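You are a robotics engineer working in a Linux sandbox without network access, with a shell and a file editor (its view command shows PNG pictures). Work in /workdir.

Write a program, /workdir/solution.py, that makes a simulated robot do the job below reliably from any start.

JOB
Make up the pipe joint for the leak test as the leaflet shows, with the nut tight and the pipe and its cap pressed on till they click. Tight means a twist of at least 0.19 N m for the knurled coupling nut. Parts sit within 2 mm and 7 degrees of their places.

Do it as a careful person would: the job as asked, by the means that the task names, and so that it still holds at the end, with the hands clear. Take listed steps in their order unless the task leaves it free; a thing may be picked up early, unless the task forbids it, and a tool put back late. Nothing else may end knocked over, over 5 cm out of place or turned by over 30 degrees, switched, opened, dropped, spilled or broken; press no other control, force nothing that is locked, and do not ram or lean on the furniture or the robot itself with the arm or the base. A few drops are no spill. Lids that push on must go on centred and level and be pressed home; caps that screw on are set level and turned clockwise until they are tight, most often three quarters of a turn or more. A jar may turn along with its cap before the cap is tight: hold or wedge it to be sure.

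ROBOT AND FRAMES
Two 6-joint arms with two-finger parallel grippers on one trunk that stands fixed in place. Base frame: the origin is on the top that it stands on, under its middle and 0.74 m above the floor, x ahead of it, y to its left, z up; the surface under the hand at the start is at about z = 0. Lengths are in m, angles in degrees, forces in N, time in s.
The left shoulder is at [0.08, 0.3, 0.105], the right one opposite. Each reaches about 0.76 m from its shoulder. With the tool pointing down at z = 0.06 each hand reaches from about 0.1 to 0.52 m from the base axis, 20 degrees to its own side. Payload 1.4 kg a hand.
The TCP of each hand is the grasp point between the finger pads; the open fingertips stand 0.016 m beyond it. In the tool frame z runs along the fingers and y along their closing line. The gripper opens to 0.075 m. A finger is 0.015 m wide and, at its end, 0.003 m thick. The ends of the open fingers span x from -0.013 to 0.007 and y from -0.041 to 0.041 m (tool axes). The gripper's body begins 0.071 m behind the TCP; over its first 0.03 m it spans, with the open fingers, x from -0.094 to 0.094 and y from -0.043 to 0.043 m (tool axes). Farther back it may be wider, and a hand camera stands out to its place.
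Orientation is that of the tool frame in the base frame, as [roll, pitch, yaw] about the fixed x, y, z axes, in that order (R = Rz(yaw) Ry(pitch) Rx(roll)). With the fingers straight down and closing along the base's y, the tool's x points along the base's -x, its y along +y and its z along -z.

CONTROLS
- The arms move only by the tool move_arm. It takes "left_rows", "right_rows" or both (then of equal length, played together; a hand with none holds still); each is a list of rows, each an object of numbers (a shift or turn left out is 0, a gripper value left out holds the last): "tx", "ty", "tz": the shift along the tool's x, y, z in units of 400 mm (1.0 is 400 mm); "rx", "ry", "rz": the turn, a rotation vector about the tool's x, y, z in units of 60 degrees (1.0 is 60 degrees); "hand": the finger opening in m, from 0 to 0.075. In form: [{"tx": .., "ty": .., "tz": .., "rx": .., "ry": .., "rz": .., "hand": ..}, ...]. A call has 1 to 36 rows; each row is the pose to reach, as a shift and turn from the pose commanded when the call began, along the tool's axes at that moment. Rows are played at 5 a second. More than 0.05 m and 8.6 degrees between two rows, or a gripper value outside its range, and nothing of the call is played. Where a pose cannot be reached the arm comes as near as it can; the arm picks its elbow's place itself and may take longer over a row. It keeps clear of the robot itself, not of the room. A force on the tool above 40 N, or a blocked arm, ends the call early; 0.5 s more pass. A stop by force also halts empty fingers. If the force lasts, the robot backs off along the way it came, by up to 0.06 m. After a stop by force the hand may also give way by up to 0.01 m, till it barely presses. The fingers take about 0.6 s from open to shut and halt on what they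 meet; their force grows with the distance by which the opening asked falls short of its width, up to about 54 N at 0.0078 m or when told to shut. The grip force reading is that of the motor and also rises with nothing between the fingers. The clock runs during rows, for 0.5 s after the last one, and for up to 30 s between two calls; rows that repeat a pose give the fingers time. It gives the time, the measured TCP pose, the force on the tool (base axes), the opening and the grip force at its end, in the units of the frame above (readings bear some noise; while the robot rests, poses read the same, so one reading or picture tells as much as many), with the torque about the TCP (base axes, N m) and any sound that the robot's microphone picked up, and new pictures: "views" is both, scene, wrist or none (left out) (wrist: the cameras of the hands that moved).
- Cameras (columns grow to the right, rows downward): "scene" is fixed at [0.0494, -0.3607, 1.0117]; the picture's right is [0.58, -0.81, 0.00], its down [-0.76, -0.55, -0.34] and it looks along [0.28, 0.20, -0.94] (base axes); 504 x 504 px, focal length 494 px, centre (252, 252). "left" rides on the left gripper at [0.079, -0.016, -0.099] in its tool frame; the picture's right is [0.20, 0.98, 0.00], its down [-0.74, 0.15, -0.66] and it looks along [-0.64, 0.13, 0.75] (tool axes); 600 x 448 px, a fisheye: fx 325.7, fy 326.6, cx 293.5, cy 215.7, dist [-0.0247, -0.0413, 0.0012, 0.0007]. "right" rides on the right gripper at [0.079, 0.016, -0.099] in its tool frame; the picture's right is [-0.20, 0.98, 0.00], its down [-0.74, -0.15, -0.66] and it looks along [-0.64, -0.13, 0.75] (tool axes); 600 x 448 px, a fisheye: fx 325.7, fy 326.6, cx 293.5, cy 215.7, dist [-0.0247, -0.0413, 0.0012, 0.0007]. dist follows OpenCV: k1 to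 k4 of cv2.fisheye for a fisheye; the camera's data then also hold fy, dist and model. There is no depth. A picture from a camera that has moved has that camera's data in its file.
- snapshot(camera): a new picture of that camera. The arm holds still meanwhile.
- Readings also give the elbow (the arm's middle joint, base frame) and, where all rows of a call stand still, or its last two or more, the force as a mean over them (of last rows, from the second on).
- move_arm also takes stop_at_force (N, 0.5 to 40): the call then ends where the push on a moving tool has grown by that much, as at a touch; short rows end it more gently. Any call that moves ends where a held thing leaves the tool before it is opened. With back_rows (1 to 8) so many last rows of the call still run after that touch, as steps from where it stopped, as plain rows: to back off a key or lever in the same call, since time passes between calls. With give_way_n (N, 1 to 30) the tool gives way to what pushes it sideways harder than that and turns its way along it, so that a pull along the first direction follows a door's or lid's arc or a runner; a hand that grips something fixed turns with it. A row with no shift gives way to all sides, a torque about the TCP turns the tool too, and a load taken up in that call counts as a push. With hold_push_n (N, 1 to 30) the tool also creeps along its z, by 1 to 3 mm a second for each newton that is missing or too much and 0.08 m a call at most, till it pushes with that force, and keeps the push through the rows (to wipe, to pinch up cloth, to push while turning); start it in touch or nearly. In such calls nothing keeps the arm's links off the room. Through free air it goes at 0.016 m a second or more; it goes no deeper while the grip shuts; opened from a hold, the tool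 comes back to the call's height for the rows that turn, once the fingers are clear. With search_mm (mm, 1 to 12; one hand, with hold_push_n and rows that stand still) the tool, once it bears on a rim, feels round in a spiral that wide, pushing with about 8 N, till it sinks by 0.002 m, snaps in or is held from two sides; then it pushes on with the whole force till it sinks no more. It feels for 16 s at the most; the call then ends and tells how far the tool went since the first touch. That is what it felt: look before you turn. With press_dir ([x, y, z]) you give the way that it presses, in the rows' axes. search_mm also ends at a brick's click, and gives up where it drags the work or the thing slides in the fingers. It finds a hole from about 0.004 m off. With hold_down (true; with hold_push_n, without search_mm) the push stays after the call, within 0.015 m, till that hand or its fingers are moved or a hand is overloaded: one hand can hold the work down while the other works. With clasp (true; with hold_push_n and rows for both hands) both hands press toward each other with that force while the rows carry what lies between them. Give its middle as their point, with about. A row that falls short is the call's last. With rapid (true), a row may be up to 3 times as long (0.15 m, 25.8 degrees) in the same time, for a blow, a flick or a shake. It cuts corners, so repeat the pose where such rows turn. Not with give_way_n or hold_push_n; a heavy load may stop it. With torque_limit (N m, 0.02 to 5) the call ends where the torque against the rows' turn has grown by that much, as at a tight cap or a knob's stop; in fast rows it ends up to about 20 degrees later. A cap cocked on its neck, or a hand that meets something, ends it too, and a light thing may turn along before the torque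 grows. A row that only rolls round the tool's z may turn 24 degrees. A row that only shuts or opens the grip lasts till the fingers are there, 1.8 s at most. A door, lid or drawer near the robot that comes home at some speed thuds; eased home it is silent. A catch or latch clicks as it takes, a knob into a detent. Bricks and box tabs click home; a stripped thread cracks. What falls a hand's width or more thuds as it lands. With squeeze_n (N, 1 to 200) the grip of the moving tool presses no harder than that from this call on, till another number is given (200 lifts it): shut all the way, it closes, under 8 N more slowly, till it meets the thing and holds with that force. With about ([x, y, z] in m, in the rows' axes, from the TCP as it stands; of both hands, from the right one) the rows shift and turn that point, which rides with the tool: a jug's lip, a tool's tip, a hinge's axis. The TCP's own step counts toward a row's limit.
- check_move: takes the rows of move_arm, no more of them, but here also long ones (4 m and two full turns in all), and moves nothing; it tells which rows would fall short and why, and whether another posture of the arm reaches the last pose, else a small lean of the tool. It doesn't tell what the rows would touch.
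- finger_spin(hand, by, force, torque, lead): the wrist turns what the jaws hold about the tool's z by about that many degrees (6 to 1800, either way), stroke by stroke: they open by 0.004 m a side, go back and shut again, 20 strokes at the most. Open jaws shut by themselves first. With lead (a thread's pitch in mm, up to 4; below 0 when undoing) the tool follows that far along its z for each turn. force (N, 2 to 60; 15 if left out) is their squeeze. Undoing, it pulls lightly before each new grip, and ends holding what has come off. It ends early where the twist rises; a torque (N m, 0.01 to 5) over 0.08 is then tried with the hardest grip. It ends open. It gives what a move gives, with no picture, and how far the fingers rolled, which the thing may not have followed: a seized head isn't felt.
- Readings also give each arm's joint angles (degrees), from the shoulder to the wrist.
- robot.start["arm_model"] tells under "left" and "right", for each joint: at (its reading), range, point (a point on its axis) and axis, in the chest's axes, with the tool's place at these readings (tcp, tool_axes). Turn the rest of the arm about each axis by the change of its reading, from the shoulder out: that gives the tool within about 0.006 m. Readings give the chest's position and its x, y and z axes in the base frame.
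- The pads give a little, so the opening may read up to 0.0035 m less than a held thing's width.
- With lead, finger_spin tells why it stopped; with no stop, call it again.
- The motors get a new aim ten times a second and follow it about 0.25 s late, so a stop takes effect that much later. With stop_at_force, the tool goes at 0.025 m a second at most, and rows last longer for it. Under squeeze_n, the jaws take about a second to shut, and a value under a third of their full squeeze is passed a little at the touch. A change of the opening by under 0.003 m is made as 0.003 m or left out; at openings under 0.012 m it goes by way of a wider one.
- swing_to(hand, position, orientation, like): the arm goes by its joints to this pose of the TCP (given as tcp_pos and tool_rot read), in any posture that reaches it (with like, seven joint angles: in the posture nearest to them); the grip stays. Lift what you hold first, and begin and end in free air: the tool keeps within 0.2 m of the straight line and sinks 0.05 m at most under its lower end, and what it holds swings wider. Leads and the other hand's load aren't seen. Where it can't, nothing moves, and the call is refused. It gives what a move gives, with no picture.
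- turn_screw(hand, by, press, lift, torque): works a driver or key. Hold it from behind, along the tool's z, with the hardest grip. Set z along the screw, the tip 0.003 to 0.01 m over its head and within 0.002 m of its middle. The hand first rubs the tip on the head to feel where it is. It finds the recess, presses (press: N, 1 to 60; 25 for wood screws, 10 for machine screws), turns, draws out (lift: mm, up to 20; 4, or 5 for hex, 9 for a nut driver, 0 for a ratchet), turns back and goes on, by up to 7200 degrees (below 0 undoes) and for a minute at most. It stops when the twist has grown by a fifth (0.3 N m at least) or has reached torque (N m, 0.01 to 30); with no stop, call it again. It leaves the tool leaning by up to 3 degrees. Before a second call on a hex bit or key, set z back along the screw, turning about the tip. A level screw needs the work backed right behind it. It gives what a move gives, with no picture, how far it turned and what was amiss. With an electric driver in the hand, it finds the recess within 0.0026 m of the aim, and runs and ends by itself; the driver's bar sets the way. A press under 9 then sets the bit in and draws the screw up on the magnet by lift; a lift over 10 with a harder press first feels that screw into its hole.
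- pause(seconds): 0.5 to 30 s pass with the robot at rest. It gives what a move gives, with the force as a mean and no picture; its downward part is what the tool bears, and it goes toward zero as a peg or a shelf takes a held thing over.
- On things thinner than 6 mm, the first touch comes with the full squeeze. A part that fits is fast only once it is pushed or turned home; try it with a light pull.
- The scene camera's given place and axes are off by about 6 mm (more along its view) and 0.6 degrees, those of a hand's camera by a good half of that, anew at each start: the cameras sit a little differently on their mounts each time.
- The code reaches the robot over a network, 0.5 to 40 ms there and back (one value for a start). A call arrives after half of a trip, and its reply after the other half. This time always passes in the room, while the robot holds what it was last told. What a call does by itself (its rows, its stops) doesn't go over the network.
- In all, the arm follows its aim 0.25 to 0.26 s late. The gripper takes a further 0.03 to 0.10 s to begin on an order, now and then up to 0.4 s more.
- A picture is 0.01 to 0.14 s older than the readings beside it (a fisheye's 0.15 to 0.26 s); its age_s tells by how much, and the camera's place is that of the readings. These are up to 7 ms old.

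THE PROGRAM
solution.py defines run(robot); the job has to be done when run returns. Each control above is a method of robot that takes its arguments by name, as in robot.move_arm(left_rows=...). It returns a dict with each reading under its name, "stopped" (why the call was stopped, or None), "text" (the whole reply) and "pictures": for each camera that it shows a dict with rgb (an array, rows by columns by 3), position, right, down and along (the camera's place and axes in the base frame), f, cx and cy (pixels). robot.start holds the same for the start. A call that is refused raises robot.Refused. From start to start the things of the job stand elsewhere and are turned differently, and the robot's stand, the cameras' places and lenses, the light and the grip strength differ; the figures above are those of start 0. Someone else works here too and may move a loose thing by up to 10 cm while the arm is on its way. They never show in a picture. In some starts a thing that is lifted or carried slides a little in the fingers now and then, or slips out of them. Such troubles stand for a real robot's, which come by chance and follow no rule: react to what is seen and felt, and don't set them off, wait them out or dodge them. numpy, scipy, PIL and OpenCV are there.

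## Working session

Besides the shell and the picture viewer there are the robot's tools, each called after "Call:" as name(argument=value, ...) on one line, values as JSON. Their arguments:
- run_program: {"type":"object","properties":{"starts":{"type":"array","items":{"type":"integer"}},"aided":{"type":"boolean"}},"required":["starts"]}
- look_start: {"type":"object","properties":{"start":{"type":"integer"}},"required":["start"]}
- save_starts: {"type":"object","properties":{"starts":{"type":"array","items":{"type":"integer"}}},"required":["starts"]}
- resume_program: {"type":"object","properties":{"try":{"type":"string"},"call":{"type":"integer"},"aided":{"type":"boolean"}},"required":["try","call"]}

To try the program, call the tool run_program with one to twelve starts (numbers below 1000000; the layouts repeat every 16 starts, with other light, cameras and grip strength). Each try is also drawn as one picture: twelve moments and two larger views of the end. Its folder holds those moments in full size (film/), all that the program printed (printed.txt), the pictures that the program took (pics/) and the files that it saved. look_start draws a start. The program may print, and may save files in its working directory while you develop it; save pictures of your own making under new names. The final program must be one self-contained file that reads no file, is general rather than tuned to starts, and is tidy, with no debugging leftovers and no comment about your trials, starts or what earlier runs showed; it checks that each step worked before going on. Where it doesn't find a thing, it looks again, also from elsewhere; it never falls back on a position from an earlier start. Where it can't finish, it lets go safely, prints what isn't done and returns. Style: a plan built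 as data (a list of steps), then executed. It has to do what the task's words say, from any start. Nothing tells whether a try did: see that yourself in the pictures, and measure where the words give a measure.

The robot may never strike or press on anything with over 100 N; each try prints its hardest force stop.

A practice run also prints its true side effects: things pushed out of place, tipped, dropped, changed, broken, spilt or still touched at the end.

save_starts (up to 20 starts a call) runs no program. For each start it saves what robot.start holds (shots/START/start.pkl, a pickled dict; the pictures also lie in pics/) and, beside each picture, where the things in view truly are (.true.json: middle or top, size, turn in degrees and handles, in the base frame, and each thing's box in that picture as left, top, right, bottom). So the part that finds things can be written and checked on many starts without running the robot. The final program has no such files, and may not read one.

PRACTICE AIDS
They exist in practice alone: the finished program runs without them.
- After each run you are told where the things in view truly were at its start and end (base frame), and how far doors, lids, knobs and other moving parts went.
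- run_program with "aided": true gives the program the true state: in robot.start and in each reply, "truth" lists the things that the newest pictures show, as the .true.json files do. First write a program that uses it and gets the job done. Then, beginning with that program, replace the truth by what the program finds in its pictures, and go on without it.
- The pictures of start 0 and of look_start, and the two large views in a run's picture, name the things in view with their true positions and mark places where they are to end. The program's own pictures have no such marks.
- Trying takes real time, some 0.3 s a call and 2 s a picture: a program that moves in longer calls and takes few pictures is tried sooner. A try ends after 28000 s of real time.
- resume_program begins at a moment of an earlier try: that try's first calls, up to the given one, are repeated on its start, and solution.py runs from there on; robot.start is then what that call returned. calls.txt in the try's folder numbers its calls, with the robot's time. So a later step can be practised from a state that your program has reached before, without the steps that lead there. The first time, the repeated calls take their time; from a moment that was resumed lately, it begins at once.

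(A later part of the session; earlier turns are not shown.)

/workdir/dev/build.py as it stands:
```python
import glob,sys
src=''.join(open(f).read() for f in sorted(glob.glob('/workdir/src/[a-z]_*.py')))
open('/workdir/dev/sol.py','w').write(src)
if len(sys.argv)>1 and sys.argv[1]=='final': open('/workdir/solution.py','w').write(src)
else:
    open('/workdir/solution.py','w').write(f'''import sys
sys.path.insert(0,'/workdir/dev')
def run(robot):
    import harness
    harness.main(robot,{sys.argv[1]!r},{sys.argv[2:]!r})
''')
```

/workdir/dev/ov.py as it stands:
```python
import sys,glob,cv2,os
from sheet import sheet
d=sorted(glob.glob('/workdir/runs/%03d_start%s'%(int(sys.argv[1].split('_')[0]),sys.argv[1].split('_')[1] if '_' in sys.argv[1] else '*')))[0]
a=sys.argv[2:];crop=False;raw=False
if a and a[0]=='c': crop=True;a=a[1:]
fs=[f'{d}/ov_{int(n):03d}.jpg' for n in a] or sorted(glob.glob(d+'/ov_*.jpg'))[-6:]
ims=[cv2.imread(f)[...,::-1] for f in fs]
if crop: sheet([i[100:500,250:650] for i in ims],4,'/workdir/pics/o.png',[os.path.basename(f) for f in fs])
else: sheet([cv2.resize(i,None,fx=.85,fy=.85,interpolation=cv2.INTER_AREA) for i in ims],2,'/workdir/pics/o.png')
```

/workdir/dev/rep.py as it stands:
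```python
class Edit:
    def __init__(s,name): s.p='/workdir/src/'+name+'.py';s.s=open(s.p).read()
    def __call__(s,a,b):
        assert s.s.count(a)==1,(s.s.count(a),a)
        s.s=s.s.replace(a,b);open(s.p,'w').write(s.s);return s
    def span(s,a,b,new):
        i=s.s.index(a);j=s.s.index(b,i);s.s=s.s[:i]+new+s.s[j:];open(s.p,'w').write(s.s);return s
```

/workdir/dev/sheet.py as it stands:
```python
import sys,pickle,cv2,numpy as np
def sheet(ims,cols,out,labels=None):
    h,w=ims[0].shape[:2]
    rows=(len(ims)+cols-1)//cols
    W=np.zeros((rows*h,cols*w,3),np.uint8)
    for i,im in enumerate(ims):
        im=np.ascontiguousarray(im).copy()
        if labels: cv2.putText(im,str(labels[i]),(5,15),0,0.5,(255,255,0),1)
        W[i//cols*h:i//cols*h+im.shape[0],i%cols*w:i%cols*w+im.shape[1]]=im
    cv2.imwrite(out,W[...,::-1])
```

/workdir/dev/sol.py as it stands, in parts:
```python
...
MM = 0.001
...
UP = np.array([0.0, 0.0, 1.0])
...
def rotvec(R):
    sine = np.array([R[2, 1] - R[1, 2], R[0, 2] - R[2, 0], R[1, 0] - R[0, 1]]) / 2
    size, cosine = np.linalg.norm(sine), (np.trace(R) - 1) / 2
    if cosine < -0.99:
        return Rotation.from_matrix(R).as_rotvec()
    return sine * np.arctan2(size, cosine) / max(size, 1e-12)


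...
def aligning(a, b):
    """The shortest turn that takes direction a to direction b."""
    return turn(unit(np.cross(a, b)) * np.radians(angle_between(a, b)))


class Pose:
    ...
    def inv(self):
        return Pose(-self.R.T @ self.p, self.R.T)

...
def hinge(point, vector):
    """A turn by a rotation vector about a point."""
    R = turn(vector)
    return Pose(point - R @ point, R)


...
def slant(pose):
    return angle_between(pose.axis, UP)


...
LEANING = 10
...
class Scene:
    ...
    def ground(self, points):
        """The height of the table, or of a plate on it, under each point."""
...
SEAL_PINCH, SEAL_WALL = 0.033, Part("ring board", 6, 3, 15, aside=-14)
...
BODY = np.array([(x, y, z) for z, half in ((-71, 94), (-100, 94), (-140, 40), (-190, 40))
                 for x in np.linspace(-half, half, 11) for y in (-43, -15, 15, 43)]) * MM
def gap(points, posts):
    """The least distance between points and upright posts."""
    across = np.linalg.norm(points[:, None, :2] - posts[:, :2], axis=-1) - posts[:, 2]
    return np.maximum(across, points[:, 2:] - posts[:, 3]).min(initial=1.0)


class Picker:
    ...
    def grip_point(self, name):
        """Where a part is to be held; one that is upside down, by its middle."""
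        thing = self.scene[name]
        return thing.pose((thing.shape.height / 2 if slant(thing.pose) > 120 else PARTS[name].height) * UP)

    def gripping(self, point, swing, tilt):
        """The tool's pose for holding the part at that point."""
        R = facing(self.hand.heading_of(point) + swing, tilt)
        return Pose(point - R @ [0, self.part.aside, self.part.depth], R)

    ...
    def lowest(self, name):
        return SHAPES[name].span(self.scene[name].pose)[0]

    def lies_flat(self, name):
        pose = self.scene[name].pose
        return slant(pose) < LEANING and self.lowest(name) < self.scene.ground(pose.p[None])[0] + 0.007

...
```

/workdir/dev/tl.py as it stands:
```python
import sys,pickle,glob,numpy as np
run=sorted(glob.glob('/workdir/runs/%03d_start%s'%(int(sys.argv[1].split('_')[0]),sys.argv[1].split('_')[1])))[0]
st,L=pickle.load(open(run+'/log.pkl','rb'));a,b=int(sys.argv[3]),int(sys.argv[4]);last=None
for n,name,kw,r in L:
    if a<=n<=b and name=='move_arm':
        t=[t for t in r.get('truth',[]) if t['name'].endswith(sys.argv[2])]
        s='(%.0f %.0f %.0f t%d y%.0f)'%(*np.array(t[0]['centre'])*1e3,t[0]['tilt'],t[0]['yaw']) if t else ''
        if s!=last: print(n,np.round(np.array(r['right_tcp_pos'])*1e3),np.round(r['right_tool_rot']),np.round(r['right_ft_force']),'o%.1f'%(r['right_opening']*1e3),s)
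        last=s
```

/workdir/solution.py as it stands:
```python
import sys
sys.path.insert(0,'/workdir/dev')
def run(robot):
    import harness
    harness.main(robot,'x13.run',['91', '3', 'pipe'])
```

```bash
cd /workdir/dev; grep -n -E "^  > (choose|straddle|lift|pick|search|survey|set_down)|TROUBLE|=====" ../runs/072_start91/log.txt | cut -c1-90; python tl.py 72_91 seal 0 700 | cut -c1-120 | head -70
```

```text
3:===== 0 find the stand lag [0. 0. 0. 0. 0. 0.]
55:===== 2 lay the seal on the pipe lag [0. 0. 0. 0. 0. 0.]
56:  > search seal -> False
70:  > survey seal -> True
71:  > choose_grip seal -> (np.float64(45.75289198041642), 30)
93:  > straddle seal 45.75289198041642 30 -> True
101:  > lift seal -> False
114:  > search seal -> True
115:  > choose_grip seal -> (np.float64(45.895064252449515), 30)
144:  > straddle seal 45.895064252449515 30 -> False
157:  > search seal -> True
158:  > choose_grip seal -> (np.float64(46.536674383169924), 30)
187:  > straddle seal 46.536674383169924 30 -> True
195:  > lift seal -> False
208:  > search seal -> True
209:  > choose_grip seal -> (np.float64(48.14985023862573), 30)
238:  > straddle seal 48.14985023862573 30 -> False
251:  > search seal -> True
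252:  > choose_grip seal -> (np.float64(45.24221006185681), 30)
273:  > straddle seal 45.24221006185681 30 -> True
281:  > lift seal -> False
294:  > search seal -> True
295:  > choose_grip seal -> (np.float64(45.77332999201866), 30)
316:  > straddle seal 45.77332999201866 30 -> True
324:  > lift seal -> False
337:  > search seal -> True
338:  > choose_grip seal -> (np.float64(45.1830943743133), 30)
359:  > straddle seal 45.1830943743133 30 -> True
367:  > lift seal -> False
380:  > search seal -> True
381:  > choose_grip seal -> (np.float64(47.793601612174854), 30)
410:  > straddle seal 47.793601612174854 30 -> False
414:TROUBLE the seal could not be picked up
416:===== 2 lay the seal on the pipe lag [-0.42  0.05  4.53  0.45 -0.09 -0.34]
431:  > search seal -> True
432:  > choose_grip seal -> (np.float64(49.68917945161965), 30)
453:  > straddle seal 49.68917945161965 30 -> True
461:  > lift seal -> False
474:  > search seal -> True
475:  > choose_grip seal -> (np.float64(49.0033925433539), 30)
504:  > straddle seal 49.0033925433539 30 -> False
517:  > search seal -> True
518:  > choose_grip seal -> (np.float64(47.13742758982886), 38)
543:  > straddle seal 47.13742758982886 38 -> True
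551:  > lift seal -> False
564:  > search seal -> True
565:  > choose_grip seal -> (np.float64(49.550421648977874), 38)
586:  > straddle seal 49.550421648977874 38 -> True
594:  > lift seal -> False
607:  > search seal -> True
608:  > choose_grip seal -> (np.float64(48.8308416730045), 38)
629:  > straddle seal 48.8308416730045 38 -> True
637:  > lift seal -> False
650:  > search seal -> True
651:  > choose_grip seal -> (np.float64(47.41591939705262), 38)
672:  > straddle seal 47.41591939705262 38 -> True
681:  > lift seal -> False
694:  > search seal -> True
695:  > choose_grip seal -> (np.float64(49.282041926415644), 38)
724:  > straddle seal 49.282041926415644 38 -> True
732:  > lift seal -> False
745:  > search seal -> True
746:  > choose_grip seal -> (np.float64(48.124530703656234), 38)
759:  > straddle seal 48.124530703656234 38 -> True
767:  > lift seal -> False
771:TROUBLE the seal could not be picked up
773:===== 2 lay the seal on the pipe lag [-0.54 -0.61  3.56  0.36 -0.07 -0.3 ]
788:  > search seal -> True
789:  > choose_grip seal -> (np.float64(48.78257194254002), 38)
803:  > straddle seal 48.78257194254002 38 -> True
811:  > lift seal -> False
824:  > search seal -> True
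825:  > choose_grip seal -> (np.float64(49.2068739518277), 38)
854:  > straddle seal 49.2068739518277 38 -> True
862:  > lift seal -> False
875:  > search seal -> True
876:  > choose_grip seal -> (np.float64(47.98190118805118), 38)
901:  > straddle seal 47.98190118805118 38 -> True
909:  > lift seal -> False
922:  > search seal -> True
923:  > choose_grip seal -> (75, 15)
944:  > straddle seal 75 15 -> True
950:  > lift seal -> True
951:  > pick seal -> None
982:===== 3 push the seal home with the thrust ring lag [-2.   -0.73  1.83  0.17 -0.24 -0.
983:  > choose_grip thrust ring -> (0, 35)
1010:  > straddle thrust ring 0 35 -> True
1016:  > lift thrust ring -> True
1017:  > pick thrust ring -> None
5 [ 340. -213.  252.] [-180.   20. -161.] [-0. -0. -1.] o74.8 (355 -7 10 t31 y-107)
52 [359. -13.  22.] [178.  28. -91.] [-1. -0.  2.] o47.9 (355 -7 10 t30 y-106)
59 [358. -12.  21.] [178.  28. -91.] [-2. -1.  2.] o30.8 (355 -8 9 t26 y-107)
60 [360. -12.  21.] [178.  28. -91.] [-1. -1.  2.] o37.8 (355 -8 9 t26 y-106)
61 [359. -12.  21.] [178.  28. -90.] [-1. -1.  1.] o33.0 (355 -8 9 t25 y-106)
62 [359. -13.  34.] [178.  28. -91.] [ 1. -1. -0.] o32.8 (354 -8 9 t25 y-105)
80 [359. -13.  21.] [178.  28. -90.] [-2. -1.  2.] o47.9 (354 -8 9 t24 y-105)
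86 [359. -13.  20.] [178.  28. -91.] [-1. -1.  2.] o47.9 (354 -9 8 t24 y-105)
125 [359. -12.  20.] [178.  29. -90.] [1. 1. 3.] o31.1 (356 -9 8 t21 y-106)
126 [359. -12.  20.] [178.  29. -90.] [-1. -0.  3.] o37.0 (356 -8 8 t21 y-105)
128 [357. -14.  30.] [177.  28. -90.] [ 1. -1. -0.] o33.0 (354 -9 8 t20 y-105)
149 [360. -12.  18.] [178.  29. -88.] [ 1. -1.  4.] o47.9 (355 -7 8 t20 y-106)
152 [360. -12.  18.] [178.  29. -88.] [ 1. -2.  4.] o47.9 (355 -7 8 t20 y-105)
155 [360. -12.  18.] [178.  29. -88.] [-1. -1.  3.] o47.9 (355 -6 8 t20 y-104)
185 [358. -10.  18.] [178.  28. -91.] [ 1. -0.  2.] o31.1 (355 -4 8 t20 y-106)
186 [359. -10.  18.] [178.  28. -91.] [-0. -1.  3.] o37.0 (355 -4 8 t20 y-105)
187 [358. -10.  18.] [178.  28. -91.] [-2. -2.  1.] o33.0 (355 -4 8 t20 y-106)
206 [360.  -8.  18.] [178.  29. -90.] [-0. -1.  3.] o47.9 (355 -4 8 t20 y-105)
209 [360.  -9.  19.] [179.  28. -90.] [-1. -2.  2.] o47.9 (355 -3 8 t20 y-104)
215 [360.  -8.  18.] [178.  28. -90.] [0. 0. 2.] o31.1 (356 -3 10 t30 y-110)
216 [360.  -8.  18.] [178.  28. -90.] [-0.  0.  2.] o37.0 (356 -3 8 t20 y-109)
217 [360.  -8.  18.] [178.  28. -90.] [ 0. -1.  1.] o33.0 (356 -2 8 t20 y-108)
218 [359.  -9.  31.] [177.  28. -90.] [-1. -1. -1.] o33.0 (355 -3 8 t20 y-107)
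236 [359.  -8.  19.] [178.  28. -91.] [-0.  0.  3.] o47.9 (355 -3 8 t20 y-106)
239 [359.  -7.  19.] [178.  28. -90.] [-1. -1.  3.] o47.9 (355 -2 8 t20 y-105)
242 [358.  -6.  19.] [178.  28. -91.] [-0. -0.  3.] o47.9 (355 -1 8 t20 y-105)
245 [358.  -6.  18.] [178.  28. -91.] [-0. -1.  0.] o31.1 (354 -1 8 t20 y-106)
247 [359.  -6.  18.] [178.  28. -91.] [-1. -2.  2.] o33.3 (355 -1 8 t20 y-106)
266 [360.  -5.  18.] [178.  29. -88.] [ 1. -1.  3.] o47.9 (355 -1 8 t20 y-105)
269 [360.  -5.  18.] [178.  29. -88.] [-0. -1.  4.] o47.9 (355 0 8 t20 y-104)
275 [360.  -4.  18.] [178.  29. -88.] [0. 0. 3.] o47.9 (355 0 8 t20 y-103)
278 [360.  -4.  18.] [178.  29. -88.] [-1. -1.  3.] o47.9 (355 1 8 t20 y-103)
303 [360.  -4.  19.] [178.  29. -86.] [-0. -0.  2.] o47.9 (355 1 8 t21 y-103)
309 [361.  -3.  19.] [178.  29. -86.] [ 0. -1.  1.] o31.1 (358 3 8 t20 y-101)
310 [361.  -3.  19.] [178.  29. -86.] [0. 0. 2.] o37.0 (358 3 8 t20 y-103)
312 [359.  -4.  30.] [177.  28. -86.] [ 0. -0. -0.] o33.0 (356 2 7 t20 y-104)
330 [362.  -1.  19.] [178.  29. -86.] [-2. -1.  4.] o47.9 (356 3 7 t20 y-104)
333 [362.  -1.  18.] [179.  29. -86.] [0. 0. 4.] o47.9 (356 3 8 t20 y-104)
339 [362.  -0.  19.] [178.  29. -86.] [-1. -3.  4.] o47.9 (356 4 8 t20 y-104)
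342 [362.  -0.  19.] [178.  29. -86.] [-2. -1.  3.] o47.9 (356 4 8 t21 y-104)
360 [361.   1.  17.] [178.  37. -88.] [ 0. -1.  4.] o47.9 (357 5 8 t20 y-104)
363 [362.   2.  17.] [178.  37. -88.] [ 0. -0.  3.] o47.9 (357 6 8 t20 y-104)
366 [362.   2.  17.] [178.  37. -88.] [ 1. -0.  3.] o47.9 (358 6 8 t20 y-105)
369 [363.   3.  17.] [178.  37. -88.] [-1. -1.  2.] o47.9 (358 7 8 t20 y-104)
372 [363.   3.  17.] [178.  37. -88.] [-0. -1.  1.] o31.1 (359 7 8 t20 y-104)
373 [363.   3.  16.] [178.  37. -88.] [-2. -1.  1.] o37.0 (359 7 8 t20 y-103)
374 [363.   3.  16.] [178.  37. -88.] [ 2. -0.  3.] o33.0 (359 8 8 t20 y-103)
375 [360.  -0.  28.] [177.  36. -89.] [ 0.  0. -1.] o33.0 (356 7 7 t19 y-103)
393 [362.   3.  17.] [178.  37. -86.] [0. 0. 4.] o47.9 (356 7 7 t20 y-103)
399 [361.   3.  16.] [178.  37. -85.] [-2. -2.  2.] o47.9 (356 8 8 t20 y-103)
402 [362.   3.  16.] [178.  37. -85.] [-1. -2.  2.] o31.1 (358 8 8 t20 y-101)
403 [362.   3.  16.] [178.  37. -85.] [-1. -1.  2.] o37.0 (359 9 8 t20 y-103)
404 [362.   3.  16.] [178.  37. -85.] [-1. -1.  2.] o33.0 (358 9 8 t20 y-102)
405 [358.   0.  28.] [177.  36. -86.] [-0. -1. -2.] o33.0 (355 8 7 t19 y-103)
423 [360.   2.  15.] [178.  37. -86.] [-1. -2.  2.] o47.9 (355 9 7 t19 y-104)
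426 [361.   4.  15.] [178.  36. -86.] [-0.  1.  2.] o47.9 (356 10 7 t19 y-106)
429 [362.   5.  15.] [178.  37. -86.] [1. 1. 2.] o47.9 (356 11 7 t19 y-106)
432 [362.   5.  15.] [178.  37. -86.] [ 1.  1. -0.] o31.1 (359 12 7 t19 y-103)
435 [359.   3.  27.] [177.  36. -87.] [-1.  0. -0.] o33.0 (355 11 7 t19 y-103)
453 [359.   8.  16.] [178.  37. -87.] [-1. -0.  2.] o47.9 (355 12 7 t19 y-103)
462 [360.   7.  15.] [178.  37. -87.] [-0. -0.  2.] o31.1 (356 12 7 t18 y-103)
465 [358.   4.  28.] [177.  36. -88.] [ 1.  1. -1.] o33.0 (354 11 7 t18 y-103)
484 [360.   7.  14.] [178.  37. -85.] [-0. -1.  3.] o47.9 (354 12 7 t17 y-104)
487 [360.   7.  14.] [178.  37. -85.] [ 1. -0.  3.] o47.9 (354 13 7 t18 y-104)
490 [360.   7.  14.] [178.  37. -85.] [ 1. -1.  3.] o47.9 (354 13 7 t18 y-103)
493 [360.   8.  14.] [178.  37. -85.] [-1. -2.  3.] o47.9 (354 14 7 t18 y-103)
499 [360.   8.  14.] [178.  37. -85.] [-0. -1.  1.] o31.1 (356 14 7 t18 y-102)
501 [360.   9.  14.] [179.  37. -85.] [-2. -2.  1.] o33.0 (357 14 7 t18 y-102)
502 [357.   6.  25.] [177.  36. -86.] [-0. -0.  0.] o33.0 (353 13 7 t17 y-103)
520 [358.   8.  14.] [177.  36. -86.] [-1.  0.  2.] o47.9 (353 14 7 t17 y-103)
```

```bash
cd /workdir/dev; python l2.py 72_91 44 68 | cut -c1-210; python tl.py 72_91 "ring board" 0 700 | cut -c1-120 | awk 'NR%4==1' | head -20;  python ov.py 72_91 c 48 51 54 58 64 184 220 587 2>&1 | tail -1; ls ../runs/072_start91 | grep ov_ | tr '\n' ' ' | sed 's/ov_//g; s/.jpg//g'
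```

```text
    look seal:0.92/120 grip r:1.00/92 thrust:0.65/67
#46 11 h48.0 z50.8 F0,0,-0 o47.9/0 @48 | sea.98/141 gri.97/98 thr.67/70
#49 16 z22.3 F0,0,-0 o47.9/0 @51 | sea.77/121 gri.78/40 thr.72/78
#52 10 z21.6 F-1,-0,2 o47.9/0 @54 | sea.82/133 gri.75/35 thr.76/81
#55 9 z21.7 F-3,-4,2 o47.9/0 @58 | sea.81/128 gri.75/36 thr.73/78
  > straddle seal 45.75289198041642 30 -> True
#59 4 h31.0 z21.1 F-2,-1,2 o30.8/0
#60 2 h37.5 z21.4 F-1,-1,2 o37.8/0
#61 3 h33.0 z21.2 F-1,-1,1 o33.0/0
#62 12 z34.3 F1,-1,-0 o32.8/0 @64 | sea.05/7 seal loc [ 5.5 . 15.1] tilt 3.2 foot [ 46.3 189.4 2.1] T(354 -8 z-2 t25 y-105)
  > lift seal -> False
#65 4 h48.0 z35.7 F-0,1,-0 o47.9/0
#66 4 z61.0 F-0,0,-1 o47.9/0
#67 4 h75.0 z62.5 F-0,-1,-0 o75.0/0
#68 12 z194.8 F1,-1,-1 o75.0/0
5 [ 340. -213.  252.] [-180.   20. -161.] [-0. -0. -1.] o74.8 (396 80 12 t0 y-90)
125 [359. -12.  20.] [178.  29. -90.] [1. 1. 3.] o31.1 (403 86 12 t0 y-88)
185 [358. -10.  18.] [178.  28. -91.] [ 1. -0.  2.] o31.1 (408 92 12 t0 y-87)
215 [360.  -8.  18.] [178.  28. -90.] [0. 0. 2.] o31.1 (408 93 12 t0 y-87)
246 [359.  -6.  18.] [178.  28. -91.] [ 1. -0.  2.] o37.2 (410 96 12 t0 y-87)
310 [361.  -3.  19.] [178.  29. -86.] [0. 0. 2.] o37.0 (410 99 12 t0 y-88)
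363 [362.   2.  17.] [178.  37. -88.] [ 0. -0.  3.] o47.9 (412 101 12 t0 y-87)
374 [363.   3.  16.] [178.  37. -88.] [ 2. -0.  3.] o33.0 (413 104 12 t0 y-88)
426 [361.   4.  15.] [178.  36. -86.] [-0.  1.  2.] o47.9 (415 108 12 t0 y-87)
456 [360.   8.  16.] [178.  37. -87.] [-1. -3.  1.] o47.9 (416 111 12 t0 y-87)
549 [359.  10.  16.] [178.  36. -86.] [-0.  0.  1.] o47.9 (417 115 12 t0 y-87)
589 [360.  11.  14.] [178.  37. -85.] [0. 0. 2.] o37.0 (418 117 12 t0 y-87)
004 008 012 015 018 021 024 027 030 033 036 039 042 045 048 051 054 058 064 070 073 076 079 082 085 088 091 094 100 103 106 109 112 115 118 121 124 130 136 139 142 145 148 151 154 157 160 166 169 172 175 178 181 184 190 196 199 202 205 208 211 214 220 226 229 232 235 238 241 244 250 256 259 262 265 268 271 274 277 280 287 290 293 296 299 302 305 308 314 320 323 326 329 332 335 338 341 344 350 353 356 359 362 365 368 371 377 383 386 389 392 395 398 401 407 413 416 419 422 425 428 431 437 443 446 449 452 455 458 461 468 474 477 480 483 486 489 492 495 498 504 510 513 516 519 522 528 535 538 541 544 548 551 557 563 566 569 572 575 578 581 584 587 593 599 602 605 608 611 614 617 620 626 632 635 638 641 644 647 650 654 657 660 663 666 669 675 678 681 686 689 692 695 699 703 706 709 712 716 719 722 725 728 731 735 738 743 746 749 752 755 758 761 764 
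```

```bash
cd /workdir/dev; python ov.py 72_91 c 45 48 58 64 184 220 644 657
```

```text
(no output)
```

View /workdir/pics/o.png

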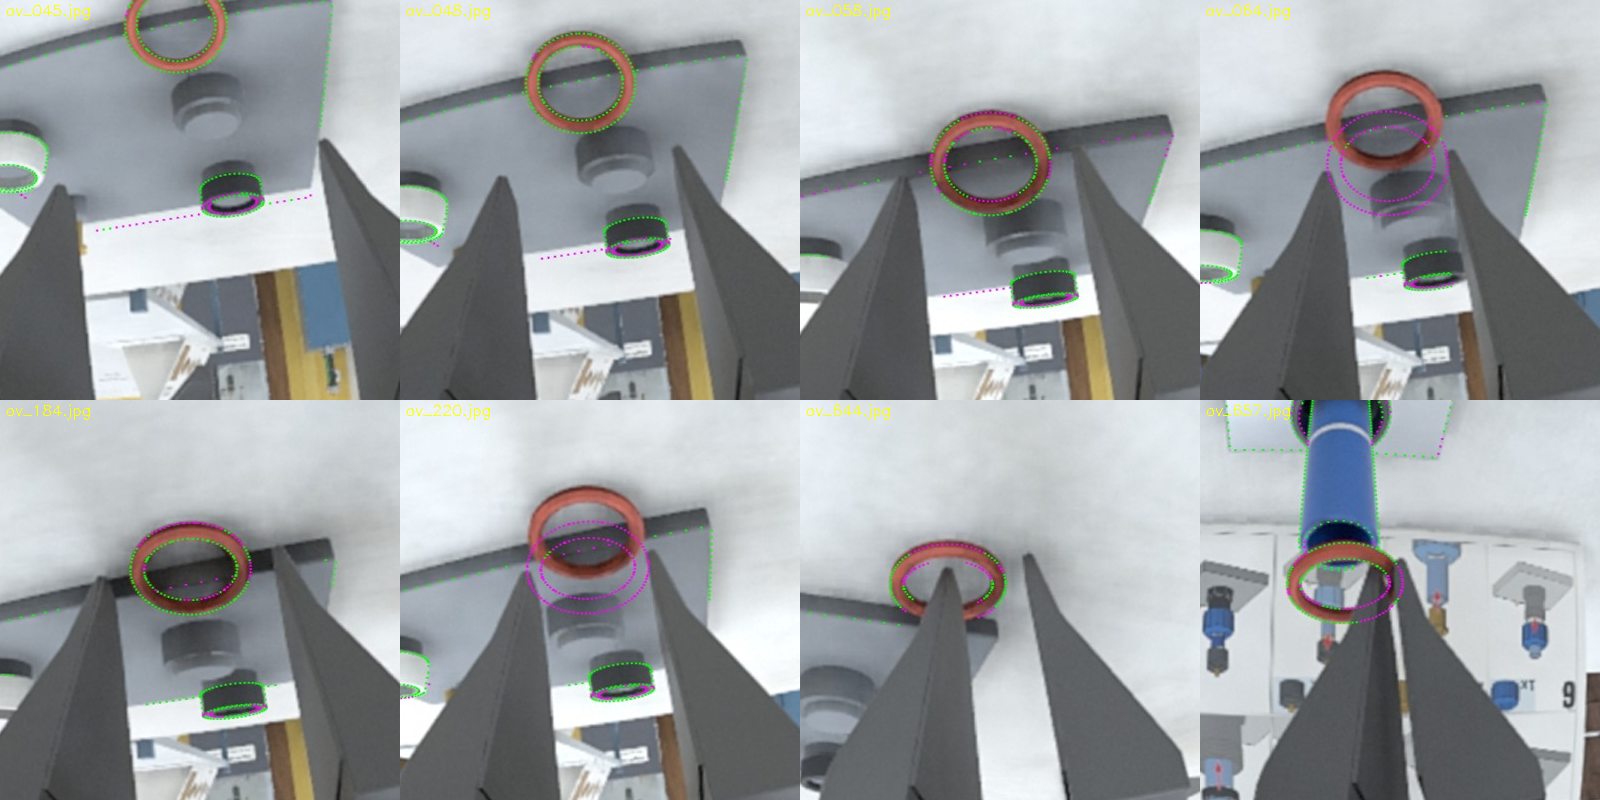

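```bash
cd /workdir/dev; python - <<'EOF'
from rep import Edit
e=Edit('g_job')
e('''        pose = self.gripping(point, swing, tilt)
        fingers = pose(self.fingers)
''','''        pose = self.gripping(point, swing, tilt)
        if self.part is SEAL_WALL:
            pose = hinge(point, rotvec(aligning(UP, self.scene[name].pose.axis))) @ pose
        fingers = pose(self.fingers)
''')
e('''    def lies_flat(self, name):
        pose = self.scene[name].pose
        return slant(pose) < LEANING and self.lowest(name) < self.scene.ground(pose.p[None])[0] + 0.007
''','''    def lies_free(self, name):
        """Whether a ring lies on the ground or leans on something, rather than on a peg or on its edge."""
        pose = self.scene[name].pose
        return LEANING < slant(pose) < 55 or slant(pose) < 55 and self.lowest(name) < self.scene.ground(pose.p[None])[0] + 0.007
'''.replace('''        return LEANING < slant(pose) < 55 or slant(pose) < 55 and self.lowest(name) < self.scene.ground(pose.p[None])[0] + 0.007
''','''        if slant(pose) < LEANING:
            return self.lowest(name) < self.scene.ground(pose.p[None])[0] + 0.007
        return slant(pose) < 55
'''))
e("self.lies_flat(name)","self.lies_free(name)")
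e('''        pose = self.scene[name].pose
        if slant(pose) < LEANING:
            mouth''','''        pose = self.scene[name].pose
        if slant(pose) < LEANING or self.part is SEAL_WALL:
            most = 135 if self.part is SEAL_WALL else 75
            mouth''')
e("for swing in range(-75, 76, 15))\n        elif","for swing in range(-most, most + 1, 15))\n        elif")
e('''            tight = max(0, 0.007 - gap(pose(np.vstack([BODY, fingers])), obstacles))
            tight += max(0, self.scene.ground(pose(fingers[fingers[:, 2] > 0])).max() - self.lowest(name) - 0.003)
            repeats = sum(abs(swing - other) < 20 for other in tried)
            options.append((cost + abs(swing) / 25 + tight / MM + 3 * repeats, swing, tilt))
''','''            body = pose(BODY)
            room = min(gap(np.vstack([body, pose(fingers)]), obstacles), (body[:, 2] - self.scene.ground(body)).min())
            held_off = self.scene.ground(pose(fingers[fingers[:, 2] > 0])).max() - self.lowest(name) - 0.003
            if self.part is SEAL_WALL:
                held_off = 3 * (pose.inv()(self.grip_point(name))[2] - self.part.depth)
            tight = max(0, 0.007 - room) + max(0, held_off)
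            repeats = sum(abs(swing - other) < 20 for other in tried)
            options.append((cost + abs(swing) / 25 + tight / MM + 3 * repeats, swing, tilt))
''')
EOF
python build.py x13.run 91 2 pipe
```

```text
(no output)
```

Call:
resume_program(try="067_start91", call=147, aided=true)

```text
start 91: the program ran to its end; ended at 306 s after 78 calls; force stops 0; side effects: none; picture: runs/073_start91/film.png
truly, at the start (base frame, m): fitting stand middle [0.38, -0.2, 0.043], turned -90.0 degrees; rubber seal middle [0.35, 0.04, 0.023], turned -90.0 degrees; thrust ring middle [0.35, 0.12, 0.022], turned -90.0 degrees; grip ring middle [0.44, 0.04, 0.023], turned -90.0 degrees; pipe liner middle [0.453, 0.136, 0.022], turned -65.0 degrees; marked pipe middle [0.425, -0.511, 0.068], turned -69.0 degrees; knurled coupling nut middle [0.359, -0.529, 0.029], turned 3.0 degrees; push-on cap middle [0.339, -0.44, 0.031], turned 56.0 degrees; coupling board middle [0.364, -0.491, 0.014], turned -69.0 degrees; ring board middle [0.395, 0.08, 0.012], turned -90.0 degrees
truly, at the end (base frame, m): fitting stand middle [0.38, -0.2, 0.043], turned -90.0 degrees; rubber seal middle [0.368, -0.199, 0.159], turned -56.0 degrees; thrust ring middle [0.35, 0.12, 0.022], turned -90.0 degrees; grip ring middle [0.441, 0.04, 0.023], turned -90.0 degrees; pipe liner middle [0.453, 0.136, 0.022], turned -65.0 degrees; marked pipe middle [0.367, -0.2, 0.1], turned -23.0 degrees; knurled coupling nut middle [0.359, -0.529, 0.029], turned 3.0 degrees; push-on cap middle [0.339, -0.44, 0.031], turned 56.0 degrees; ring board middle [0.396, 0.08, 0.012], turned -90.0 degrees; pipe joint leaflet middle [0.607, -0.199, 0.133], turned -90.0 degrees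; coupling board middle [0.364, -0.491, 0.014], turned -69.0 degrees
left []
```

```bash
cd /workdir/dev; python l2.py 73_91 38 80 | cut -c1-210; python tl.py 73_91 seal 0 700 | cut -c1-120;  python build.py x13.run 95 2 pipe
```

```text
    look stand:0.79/113 pipe:0.96/125
#39 10 z189.5 F-2,-0,-0 o74.8/0 @41 | sta.78/100 pip.94/120
    pipeT(367 -200 z40 t0 y-23) stand
== checkpoint 0 call 41
===== 2 lay the seal on the pipe lag [0. 0. 0. 0. 0. 0.]
  > search seal -> False
#42 10 z193.9 F-1,-2,-2 o74.8/0 @44 | sta.71/76 pip.99/87
  > find ring board -> True
  > find seal -> True
  > find grip ring -> True
  > find liner -> True
  > find thrust ring -> True
#45 6 z177.4 F-1,-2,-1 o74.8/0 @47 | sta.80/20 sea1.00/77 gri1.00/40 lin.90/35 thr.50/42
  > survey seal -> True
  > choose_grip seal -> (-75, 15)
#48 19 z76.2 F0,1,2 o74.8/0 @50 | sea.92/117 gri1.00/46 lin.90/53 thr.69/38
#51 11 h20.0 z53.9 F1,0,-0 o20.4/0 @53 | sea.92/107 gri1.00/100 lin.91/58 thr.68/30
#54 16 z24.4 F-1,-0,-0 o20.4/0 @56 | sea.84/98 gri.96/106 lin.89/62 thr.79/51
  > straddle seal -75 15 -> True
#57 4 h0.0 z24.4 F-0,-0,0 o4.2/51
#58 18 z49.3 F0,0,0 o4.2/51 @60 | sea.57/91 seal loc [ .0 -14.0 16.3] tilt 29.0 foot [ 48.5 189.2 31. ] T(354 -7 z22 t29 y-108)
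  > lift seal -> True
  > pick seal -> None
#61 14 z187.4 F2,0,2 o4.2/51 @63 | pip.97/114 sea.59/94 seal loc [ -.0 -14.1 16.2] tilt 2.6 foot [ -.3 2.2 172.8 ] T(366 -197 z173 t1 y-57)
#64 13 z175.9 F0,-0,-1 o4.2/51 @66 | pip.90/87 sea.59/94 seal loc [ -.0 -14.1 16.2] tilt .3 foot [ -.6 -.7 161.5] T(367 -201 z162 t2 y-57)
#67 9 z175.7 F1,0,0 o4.2/51 @69 | pip.90/87 sea.59/94 seal loc [ -.0 -14.1 16.2] tilt .1 foot [ .0 .4 16.9] T(367 -199 z162 t1 y-57)
#70 11 z175.2 F0,-0,1 o4.2/51 @72 | pip.92/90 sea.59/94 seal loc [ -.0 -14.1 16.2] tilt .5 foot [ 1.3 .8 16.8 ] T(368 -199 z161 t2 y-56)
#73 4 h18.0 z175.1 F2,-0,1 o18.2/0
#74 5 z206.2 F-2,-1,-2 o18.2/0
#75 4 h75.0 z206.2 F0,0,0 o74.5/0
#76 5 z193.7 F1,1,-0 o74.5/0 @78 | sta.81/122 pip.77/92 gri1.00/52 lin.89/31 thr.63/42
  > seal_on_rim [-0.09  1.23] 0.91 T(368 -199 z154 t9 y-56)
    stand sealT(368 -199 z154 t9 y-56)
== checkpoint 2 call 78
5 [ 340. -213.  252.] [-180.   20. -161.] [-0. -0. -1.] o74.8 (355 -7 10 t31 y-107)
57 [362.  -5.  24.] [157.  -1. 146.] [-0. -0.  0.] o4.2 (355 -7 10 t29 y-108)
58 [361.  -5.  49.] [157.  -1. 146.] [0. 0. 0.] o4.2 (354 -7 35 t29 y-108)
61 [ 360. -190.  187.] [ 180.   12. -162.] [2. 0. 2.] o4.2 (366 -197 176 t1 y-57)
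64 [ 360. -193.  176.] [ 178.   14. -162.] [ 0. -0. -1.] o4.2 (367 -201 165 t2 y-57)
67 [ 361. -191.  176.] [ 179.   14. -162.] [1. 0. 0.] o4.2 (367 -199 165 t1 y-57)
70 [ 362. -191.  175.] [ 179.   14. -161.] [ 0. -0.  1.] o4.2 (368 -199 164 t2 y-56)
73 [ 361. -190.  175.] [ 179.   14. -161.] [ 2. -0.  1.] o18.2 (368 -199 159 t9 y-56)
```

Call:
resume_program(try="067_start95", call=122, aided=true)

```text
start 95: the program ran to its end; ended at 1768 s after 1038 calls; force stops 0; side effects: none; picture: runs/074_start95/film.png
truly, at the start (base frame, m): fitting stand middle [0.38, -0.2, 0.043], turned -90.0 degrees; rubber seal middle [0.35, 0.04, 0.023], turned -90.0 degrees; thrust ring middle [0.35, 0.12, 0.022], turned -90.0 degrees; grip ring middle [0.44, 0.04, 0.023], turned -90.0 degrees; pipe liner middle [0.441, 0.096, 0.022], turned -143.0 degrees; marked pipe middle [0.438, -0.502, 0.068], turned -99.0 degrees; knurled coupling nut middle [0.339, -0.47, 0.029], turned 84.0 degrees; push-on cap middle [0.451, -0.423, 0.031], turned -99.0 degrees; coupling board middle [0.395, -0.455, 0.014], turned -99.0 degrees; ring board middle [0.395, 0.08, 0.012], turned -90.0 degrees; pipe joint leaflet middle [0.619, -0.184, 0.133], turned -89.0 degrees
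truly, at the end (base frame, m): fitting stand middle [0.38, -0.2, 0.043], turned -90.0 degrees; rubber seal middle [0.404, 0.063, 0.02], turned -43.0 degrees; thrust ring middle [0.407, 0.136, 0.022], turned -88.0 degrees; grip ring middle [0.499, 0.059, 0.023], turned -88.0 degrees; pipe liner middle [0.499, 0.115, 0.022], turned -141.0 degrees; marked pipe middle [0.367, -0.2, 0.1], turned -54.0 degrees; knurled coupling nut middle [0.339, -0.47, 0.029], turned 84.0 degrees; push-on cap middle [0.451, -0.423, 0.031], turned -99.0 degrees; ring board middle [0.453, 0.097, 0.012], turned -88.0 degrees; pipe joint leaflet middle [0.636, -0.186, 0.133], turned -93.0 degrees
Trouble with the step 'find the stand': the stand was not found.
Trouble with the step 'lay the seal on the pipe': the seal could not be picked up.
Trouble with the step 'lay the seal on the pipe': the seal could not be picked up.
Trouble with the step 'lay the seal on the pipe': the seal could not be picked up.
Trouble with the step 'lay the seal on the pipe': the seal could not be picked up.
left ['seal']
```

```bash
cd /workdir/dev; grep -n -E "^  > (choose|straddle|lift|pick|search|survey|set_down|find stand)|TROUBLE|=====" ../runs/074_start95/log.txt | cut -c1-90 | head -48; python tl.py 74_95 leaflet 0 1100 | cut -c1-120 | head; python tl.py 74_95 seal 0 300 | cut -c1-120 | head -20
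```

```text
3:===== 0 find the stand lag [0. 0. 0. 0. 0. 0.]
12:  > find stand -> False
17:  > find stand -> False
22:  > find stand -> False
27:  > find stand -> False
28:TROUBLE the stand was not found
30:===== 0 find the stand lag [0. 0. 0. 0. 0. 0.]
39:  > find stand -> True
56:  > find stand -> True
71:===== 2 lay the seal on the pipe lag [0. 0. 0. 0. 0. 0.]
72:  > search seal -> False
87:  > survey seal -> True
88:  > choose_grip seal -> (-90, 15)
109:  > straddle seal -90 15 -> False
113:  > search seal -> False
129:  > survey seal -> True
130:  > choose_grip seal -> (105, 15)
159:  > straddle seal 105 15 -> False
163:  > search seal -> False
178:  > survey seal -> True
179:  > choose_grip seal -> (105, 15)
208:  > straddle seal 105 15 -> False
212:  > search seal -> False
227:  > survey seal -> True
228:  > choose_grip seal -> (75, 35)
257:  > straddle seal 75 35 -> False
261:  > search seal -> False
275:  > survey seal -> True
276:  > choose_grip seal -> (105, 15)
305:  > straddle seal 105 15 -> False
309:  > search seal -> False
323:  > survey seal -> True
324:  > choose_grip seal -> (105, 15)
353:  > straddle seal 105 15 -> False
357:  > search seal -> False
371:  > survey seal -> True
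372:  > choose_grip seal -> (75, 35)
401:  > straddle seal 75 35 -> False
405:  > search seal -> False
420:  > survey seal -> True
421:  > choose_grip seal -> (105, 15)
450:  > straddle seal 105 15 -> False
454:TROUBLE the seal could not be picked up
456:===== 2 lay the seal on the pipe lag [ 0.94  0.84  6.    0.39 -1.29  0.31]
457:  > search seal -> False
471:  > survey seal -> True
472:  > choose_grip seal -> (105, 15)
501:  > straddle seal 105 15 -> False
5 [258. -60. 252.] [ 180.   21. -128.] [-1. -1. -3.] o74.8 (619 -184 133 t0 y-89)
424 [360.  38.  39.] [-176.  -23.  -26.] [-2.  0.  3.] o20.4 (620 -184 133 t0 y-89)
481 [360.  40.  38.] [-176.  -23.  -26.] [-2.  2.  4.] o19.9 (621 -184 133 t0 y-90)
487 [363.  40.  38.] [-175.  -24.  -26.] [-2. -1.  1.] o20.2 (622 -184 133 t0 y-90)
543 [366.  39.  38.] [-176.  -24.  -26.] [-2.  1.  4.] o19.7 (624 -185 133 t0 y-90)
546 [368.  39.  38.] [-176.  -24.  -26.] [-2. -2.  2.] o19.9 (625 -185 133 t0 y-91)
549 [370.  40.  39.] [-175.  -24.  -26.] [-2.  1.  3.] o19.7 (626 -185 133 t0 y-91)
658 [370.  38.  38.] [-176.  -24.  -26.] [-1. -1.  2.] o19.9 (627 -185 133 t0 y-91)
664 [374.  39.  38.] [-175.  -24.  -27.] [1. 3. 3.] o19.9 (628 -185 133 t0 y-91)
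667 [376.  40.  38.] [-175.  -24.  -27.] [-2. -1.  2.] o19.9 (629 -185 133 t0 y-92)
5 [258. -60. 252.] [ 180.   21. -128.] [-1. -1. -3.] o74.8 (342 38 20 t40 y-86)
58 [340.  51.  44.] [142.  36. 123.] [-1. -2.  1.] o19.9 (343 38 20 t40 y-84)
61 [341.  53.  44.] [142.  36. 123.] [-1. -0.  1.] o19.9 (344 38 20 t40 y-81)
64 [342.  52.  44.] [142.  36. 123.] [1. 1. 1.] o19.9 (344 42 20 t40 y-47)
67 [342.  52.  44.] [142.  36. 123.] [0. 1. 2.] o19.9 (344 43 20 t40 y-46)
83 [336.  30.  40.] [-176.  -23.  -24.] [-1.  0.  2.] o19.9 (344 43 20 t40 y-45)
86 [336.  30.  40.] [-177.  -23.  -24.] [-1. -3.  3.] o19.7 (345 43 20 t41 y-42)
92 [337.  31.  40.] [-177.  -24.  -24.] [ 0. -0.  2.] o19.9 (345 44 20 t41 y-42)
98 [337.  31.  40.] [-177.  -24.  -24.] [-2. -1.  3.] o19.9 (346 44 20 t41 y-42)
116 [337.  32.  40.] [-177.  -24.  -24.] [-2. -1.  2.] o19.9 (346 44 20 t41 y-41)
119 [338.  33.  40.] [-177.  -24.  -24.] [-1. -0.  2.] o19.9 (347 44 20 t41 y-41)
122 [338.  33.  40.] [-178.  -24.  -24.] [-1.  0.  4.] o19.9 (348 44 20 t41 y-41)
125 [339.  33.  40.] [-177.  -24.  -24.] [-0.  2.  3.] o19.9 (349 44 20 t41 y-41)
146 [339.  32.  36.] [-158.    2.  -47.] [-0. -0.  3.] o19.5 (350 45 20 t41 y-41)
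173 [339.  33.  39.] [-178.  -24.  -24.] [-2. -1.  2.] o20.2 (351 45 20 t41 y-41)
176 [341.  33.  39.] [-178.  -24.  -24.] [-2.  1.  5.] o20.2 (352 45 20 t41 y-41)
179 [343.  34.  39.] [-177.  -23.  -24.] [-2. -1.  2.] o20.2 (355 46 20 t41 y-41)
182 [346.  34.  39.] [-177.  -23.  -24.] [-1.  1.  2.] o20.2 (357 47 20 t41 y-41)
185 [349.  36.  39.] [-176.  -23.  -24.] [-1. -0.  3.] o20.2 (360 47 20 t41 y-40)
203 [352.  37.  40.] [-177.  -24.  -25.] [-2. -2.  3.] o20.2 (361 48 20 t41 y-40)
```

```bash
cd /workdir/dev; python l2.py 74_95 1 95 | cut -c1-170 | grep -v "find " | sed -n 1,50p; python ov.py 74_95 c 48 51 54 57 67 79 82 88
```

```text
#5 3 h75.0 z252.3 F-1,-1,-3 o74.8/0
#6 10 z207.2 F1,1,1 o74.8/0 @8 |
#9 7 z204.8 F-1,0,-0 o74.8/0 @11 |
#12 11 z205.1 F1,-0,-1 o74.8/0 @14 |
#15 8 z206.5 F-1,0,-2 o74.8/0 @17 |
TROUBLE the stand was not found
#18 4 h75.0 z206.6 F-1,1,-1 o74.8/0
#21 3 h75.0 z267.6 F-2,-0,-2 o74.8/0
#22 7 z206.4 F1,0,2 o74.8/0 @24 |
#25 11 z172.0 F-2,-1,-1 o74.8/0 @27 | sta.09/13 pip.03/4
#28 4 z169.9 F2,1,1 o74.8/0 @30 | sta.11/15 pip.03/4
#31 10 z173.1 F-2,0,-1 o74.8/0 @33 | sta.18/24
#34 13 z181.6 F2,1,1 o74.8/0 @36 |
#37 8 z196.1 F-2,-1,-2 o74.8/0 @39 | sta.67/111 pip.91/111
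#40 6 z189.9 F1,0,2 o74.8/0 @42 | sta.62/88 pip.95/124
#43 10 z191.5 F-2,0,-2 o74.8/0 @45 | sta.75/95 pip.92/115
    pipeT(367 -200 z40 t0 y-54) stand
== checkpoint 0 call 45
===== 2 lay the seal on the pipe lag [0. 0. 0. 0. 0. 0.]
  > search seal -> False
#46 10 z200.6 F-1,-1,-2 o74.8/0 @48 | sta.55/57 pip.94/74
#49 6 z181.1 F0,-1,-2 o74.8/0 @51 | sta.82/19 sea1.00/70 gri1.00/45 lin.96/23
  > survey seal -> True
  > choose_grip seal -> (-90, 15)
#52 21 z90.6 F-1,-1,-1 o74.8/0 @54 | sea.92/122 gri.96/86 lin.89/65 thr.70/38
#55 11 h20.0 z70.1 F0,0,-0 o19.9/0 @57 | sta.69/18 sea.73/106 gri.84/77 lin.87/65 thr.69/79
#58 16 z44.4 F-1,-2,1 o19.9/0 @60 | sea.72/75 gri.76/61 lin.95/73 thr.79/165
#61 9 z44.1 F-1,-0,1 o19.9/0 @63 | sea.65/64 gri.77/60 lin.91/70 thr.78/168
#64 9 z44.1 F1,1,1 o19.9/0 @66 | sea.10/10 gri.78/59 lin.96/74 thr.78/167
  > straddle seal -90 15 -> False
#67 4 h20.0 z44.0 F0,1,2 o19.9/0
#68 6 z74.6 F1,4,-1 o19.9/0
#69 4 h75.0 z75.7 F-1,-1,-1 o75.0/0
  > search seal -> False
#70 20 z198.1 F-1,-2,-2 o75.0/0 @72 | sta.56/59 pip.93/62
#73 6 z182.0 F-2,-3,-3 o75.0/0 @76 | sta.81/17 sea1.00/74 gri1.00/48 lin1.00/25
  > survey seal -> True
  > choose_grip seal -> (105, 15)
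#77 21 z88.1 F1,1,0 o75.0/0 @79 | sea.93/114 gri.98/97 lin.95/61 thr.79/27
#80 11 h20.0 z64.6 F0,2,0 o19.9/0 @82 | sea.93/99 gri1.00/111 lin.97/67 thr.70/102
#83 15 z40.2 F-1,0,2 o19.9/0 @85 | sea.90/100 gri1.00/107 lin1.00/80 thr.70/111
#86 10 z40.3 F-1,-3,3 o19.7/0 @88 | sea.91/101 gri1.00/109 lin1.00/80 thr.73/118
#89 10 z40.2 F-1,-1,2 o19.9/0 @91 | sea.91/101 gri1.00/107 lin.97/77 thr.75/121
#92 10 z40.3 F0,-0,2 o19.9/0 @94 | sea.86/95 gri1.00/106 lin1.00/78 thr.74/121
#95 10 z40.1 F-1,-2,4 o19.9/0[ WARN:0@0.016] global loadsave.cpp:275 findDecoder imread_('/workdir/runs/074_start95/ov_067.jpg'): can't open/read file: check file path/integrity
Traceback (most recent call last):
  File "/workdir/dev/ov.py", line 7, in <module>
    ims=[cv2.imread(f)[...,::-1] for f in fs]
         ~~~~~~~~~~~~~^^^^^^^^^^
TypeError: 'NoneType' object is not subscriptable
```

View /workdir/pics/o.png

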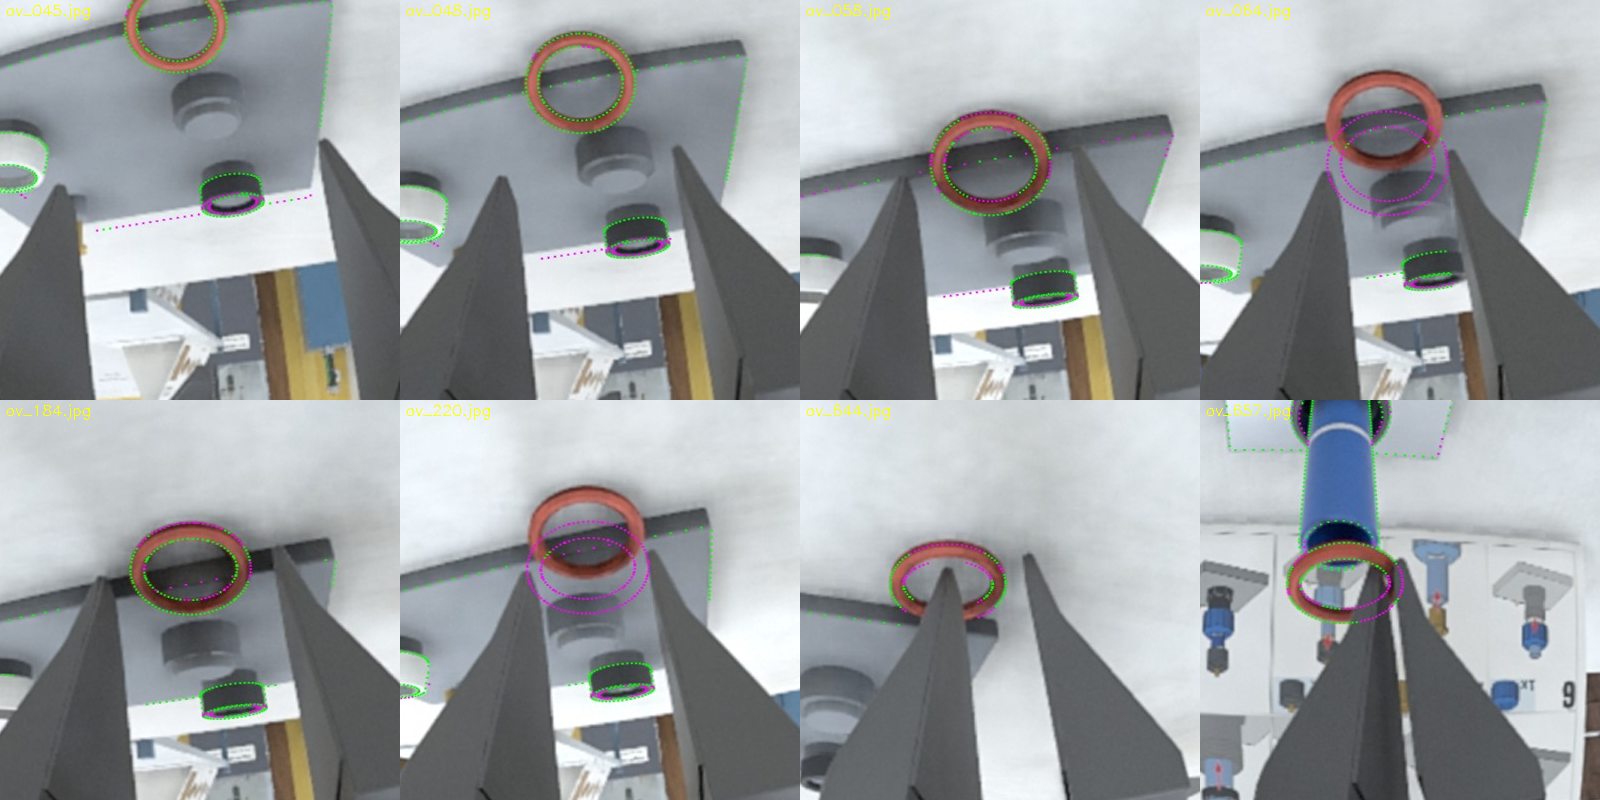

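```bash
cd /workdir/dev; python ov.py 74_95 c 51 54 57 60 66 79 82 88
```

```text
(no output)
```

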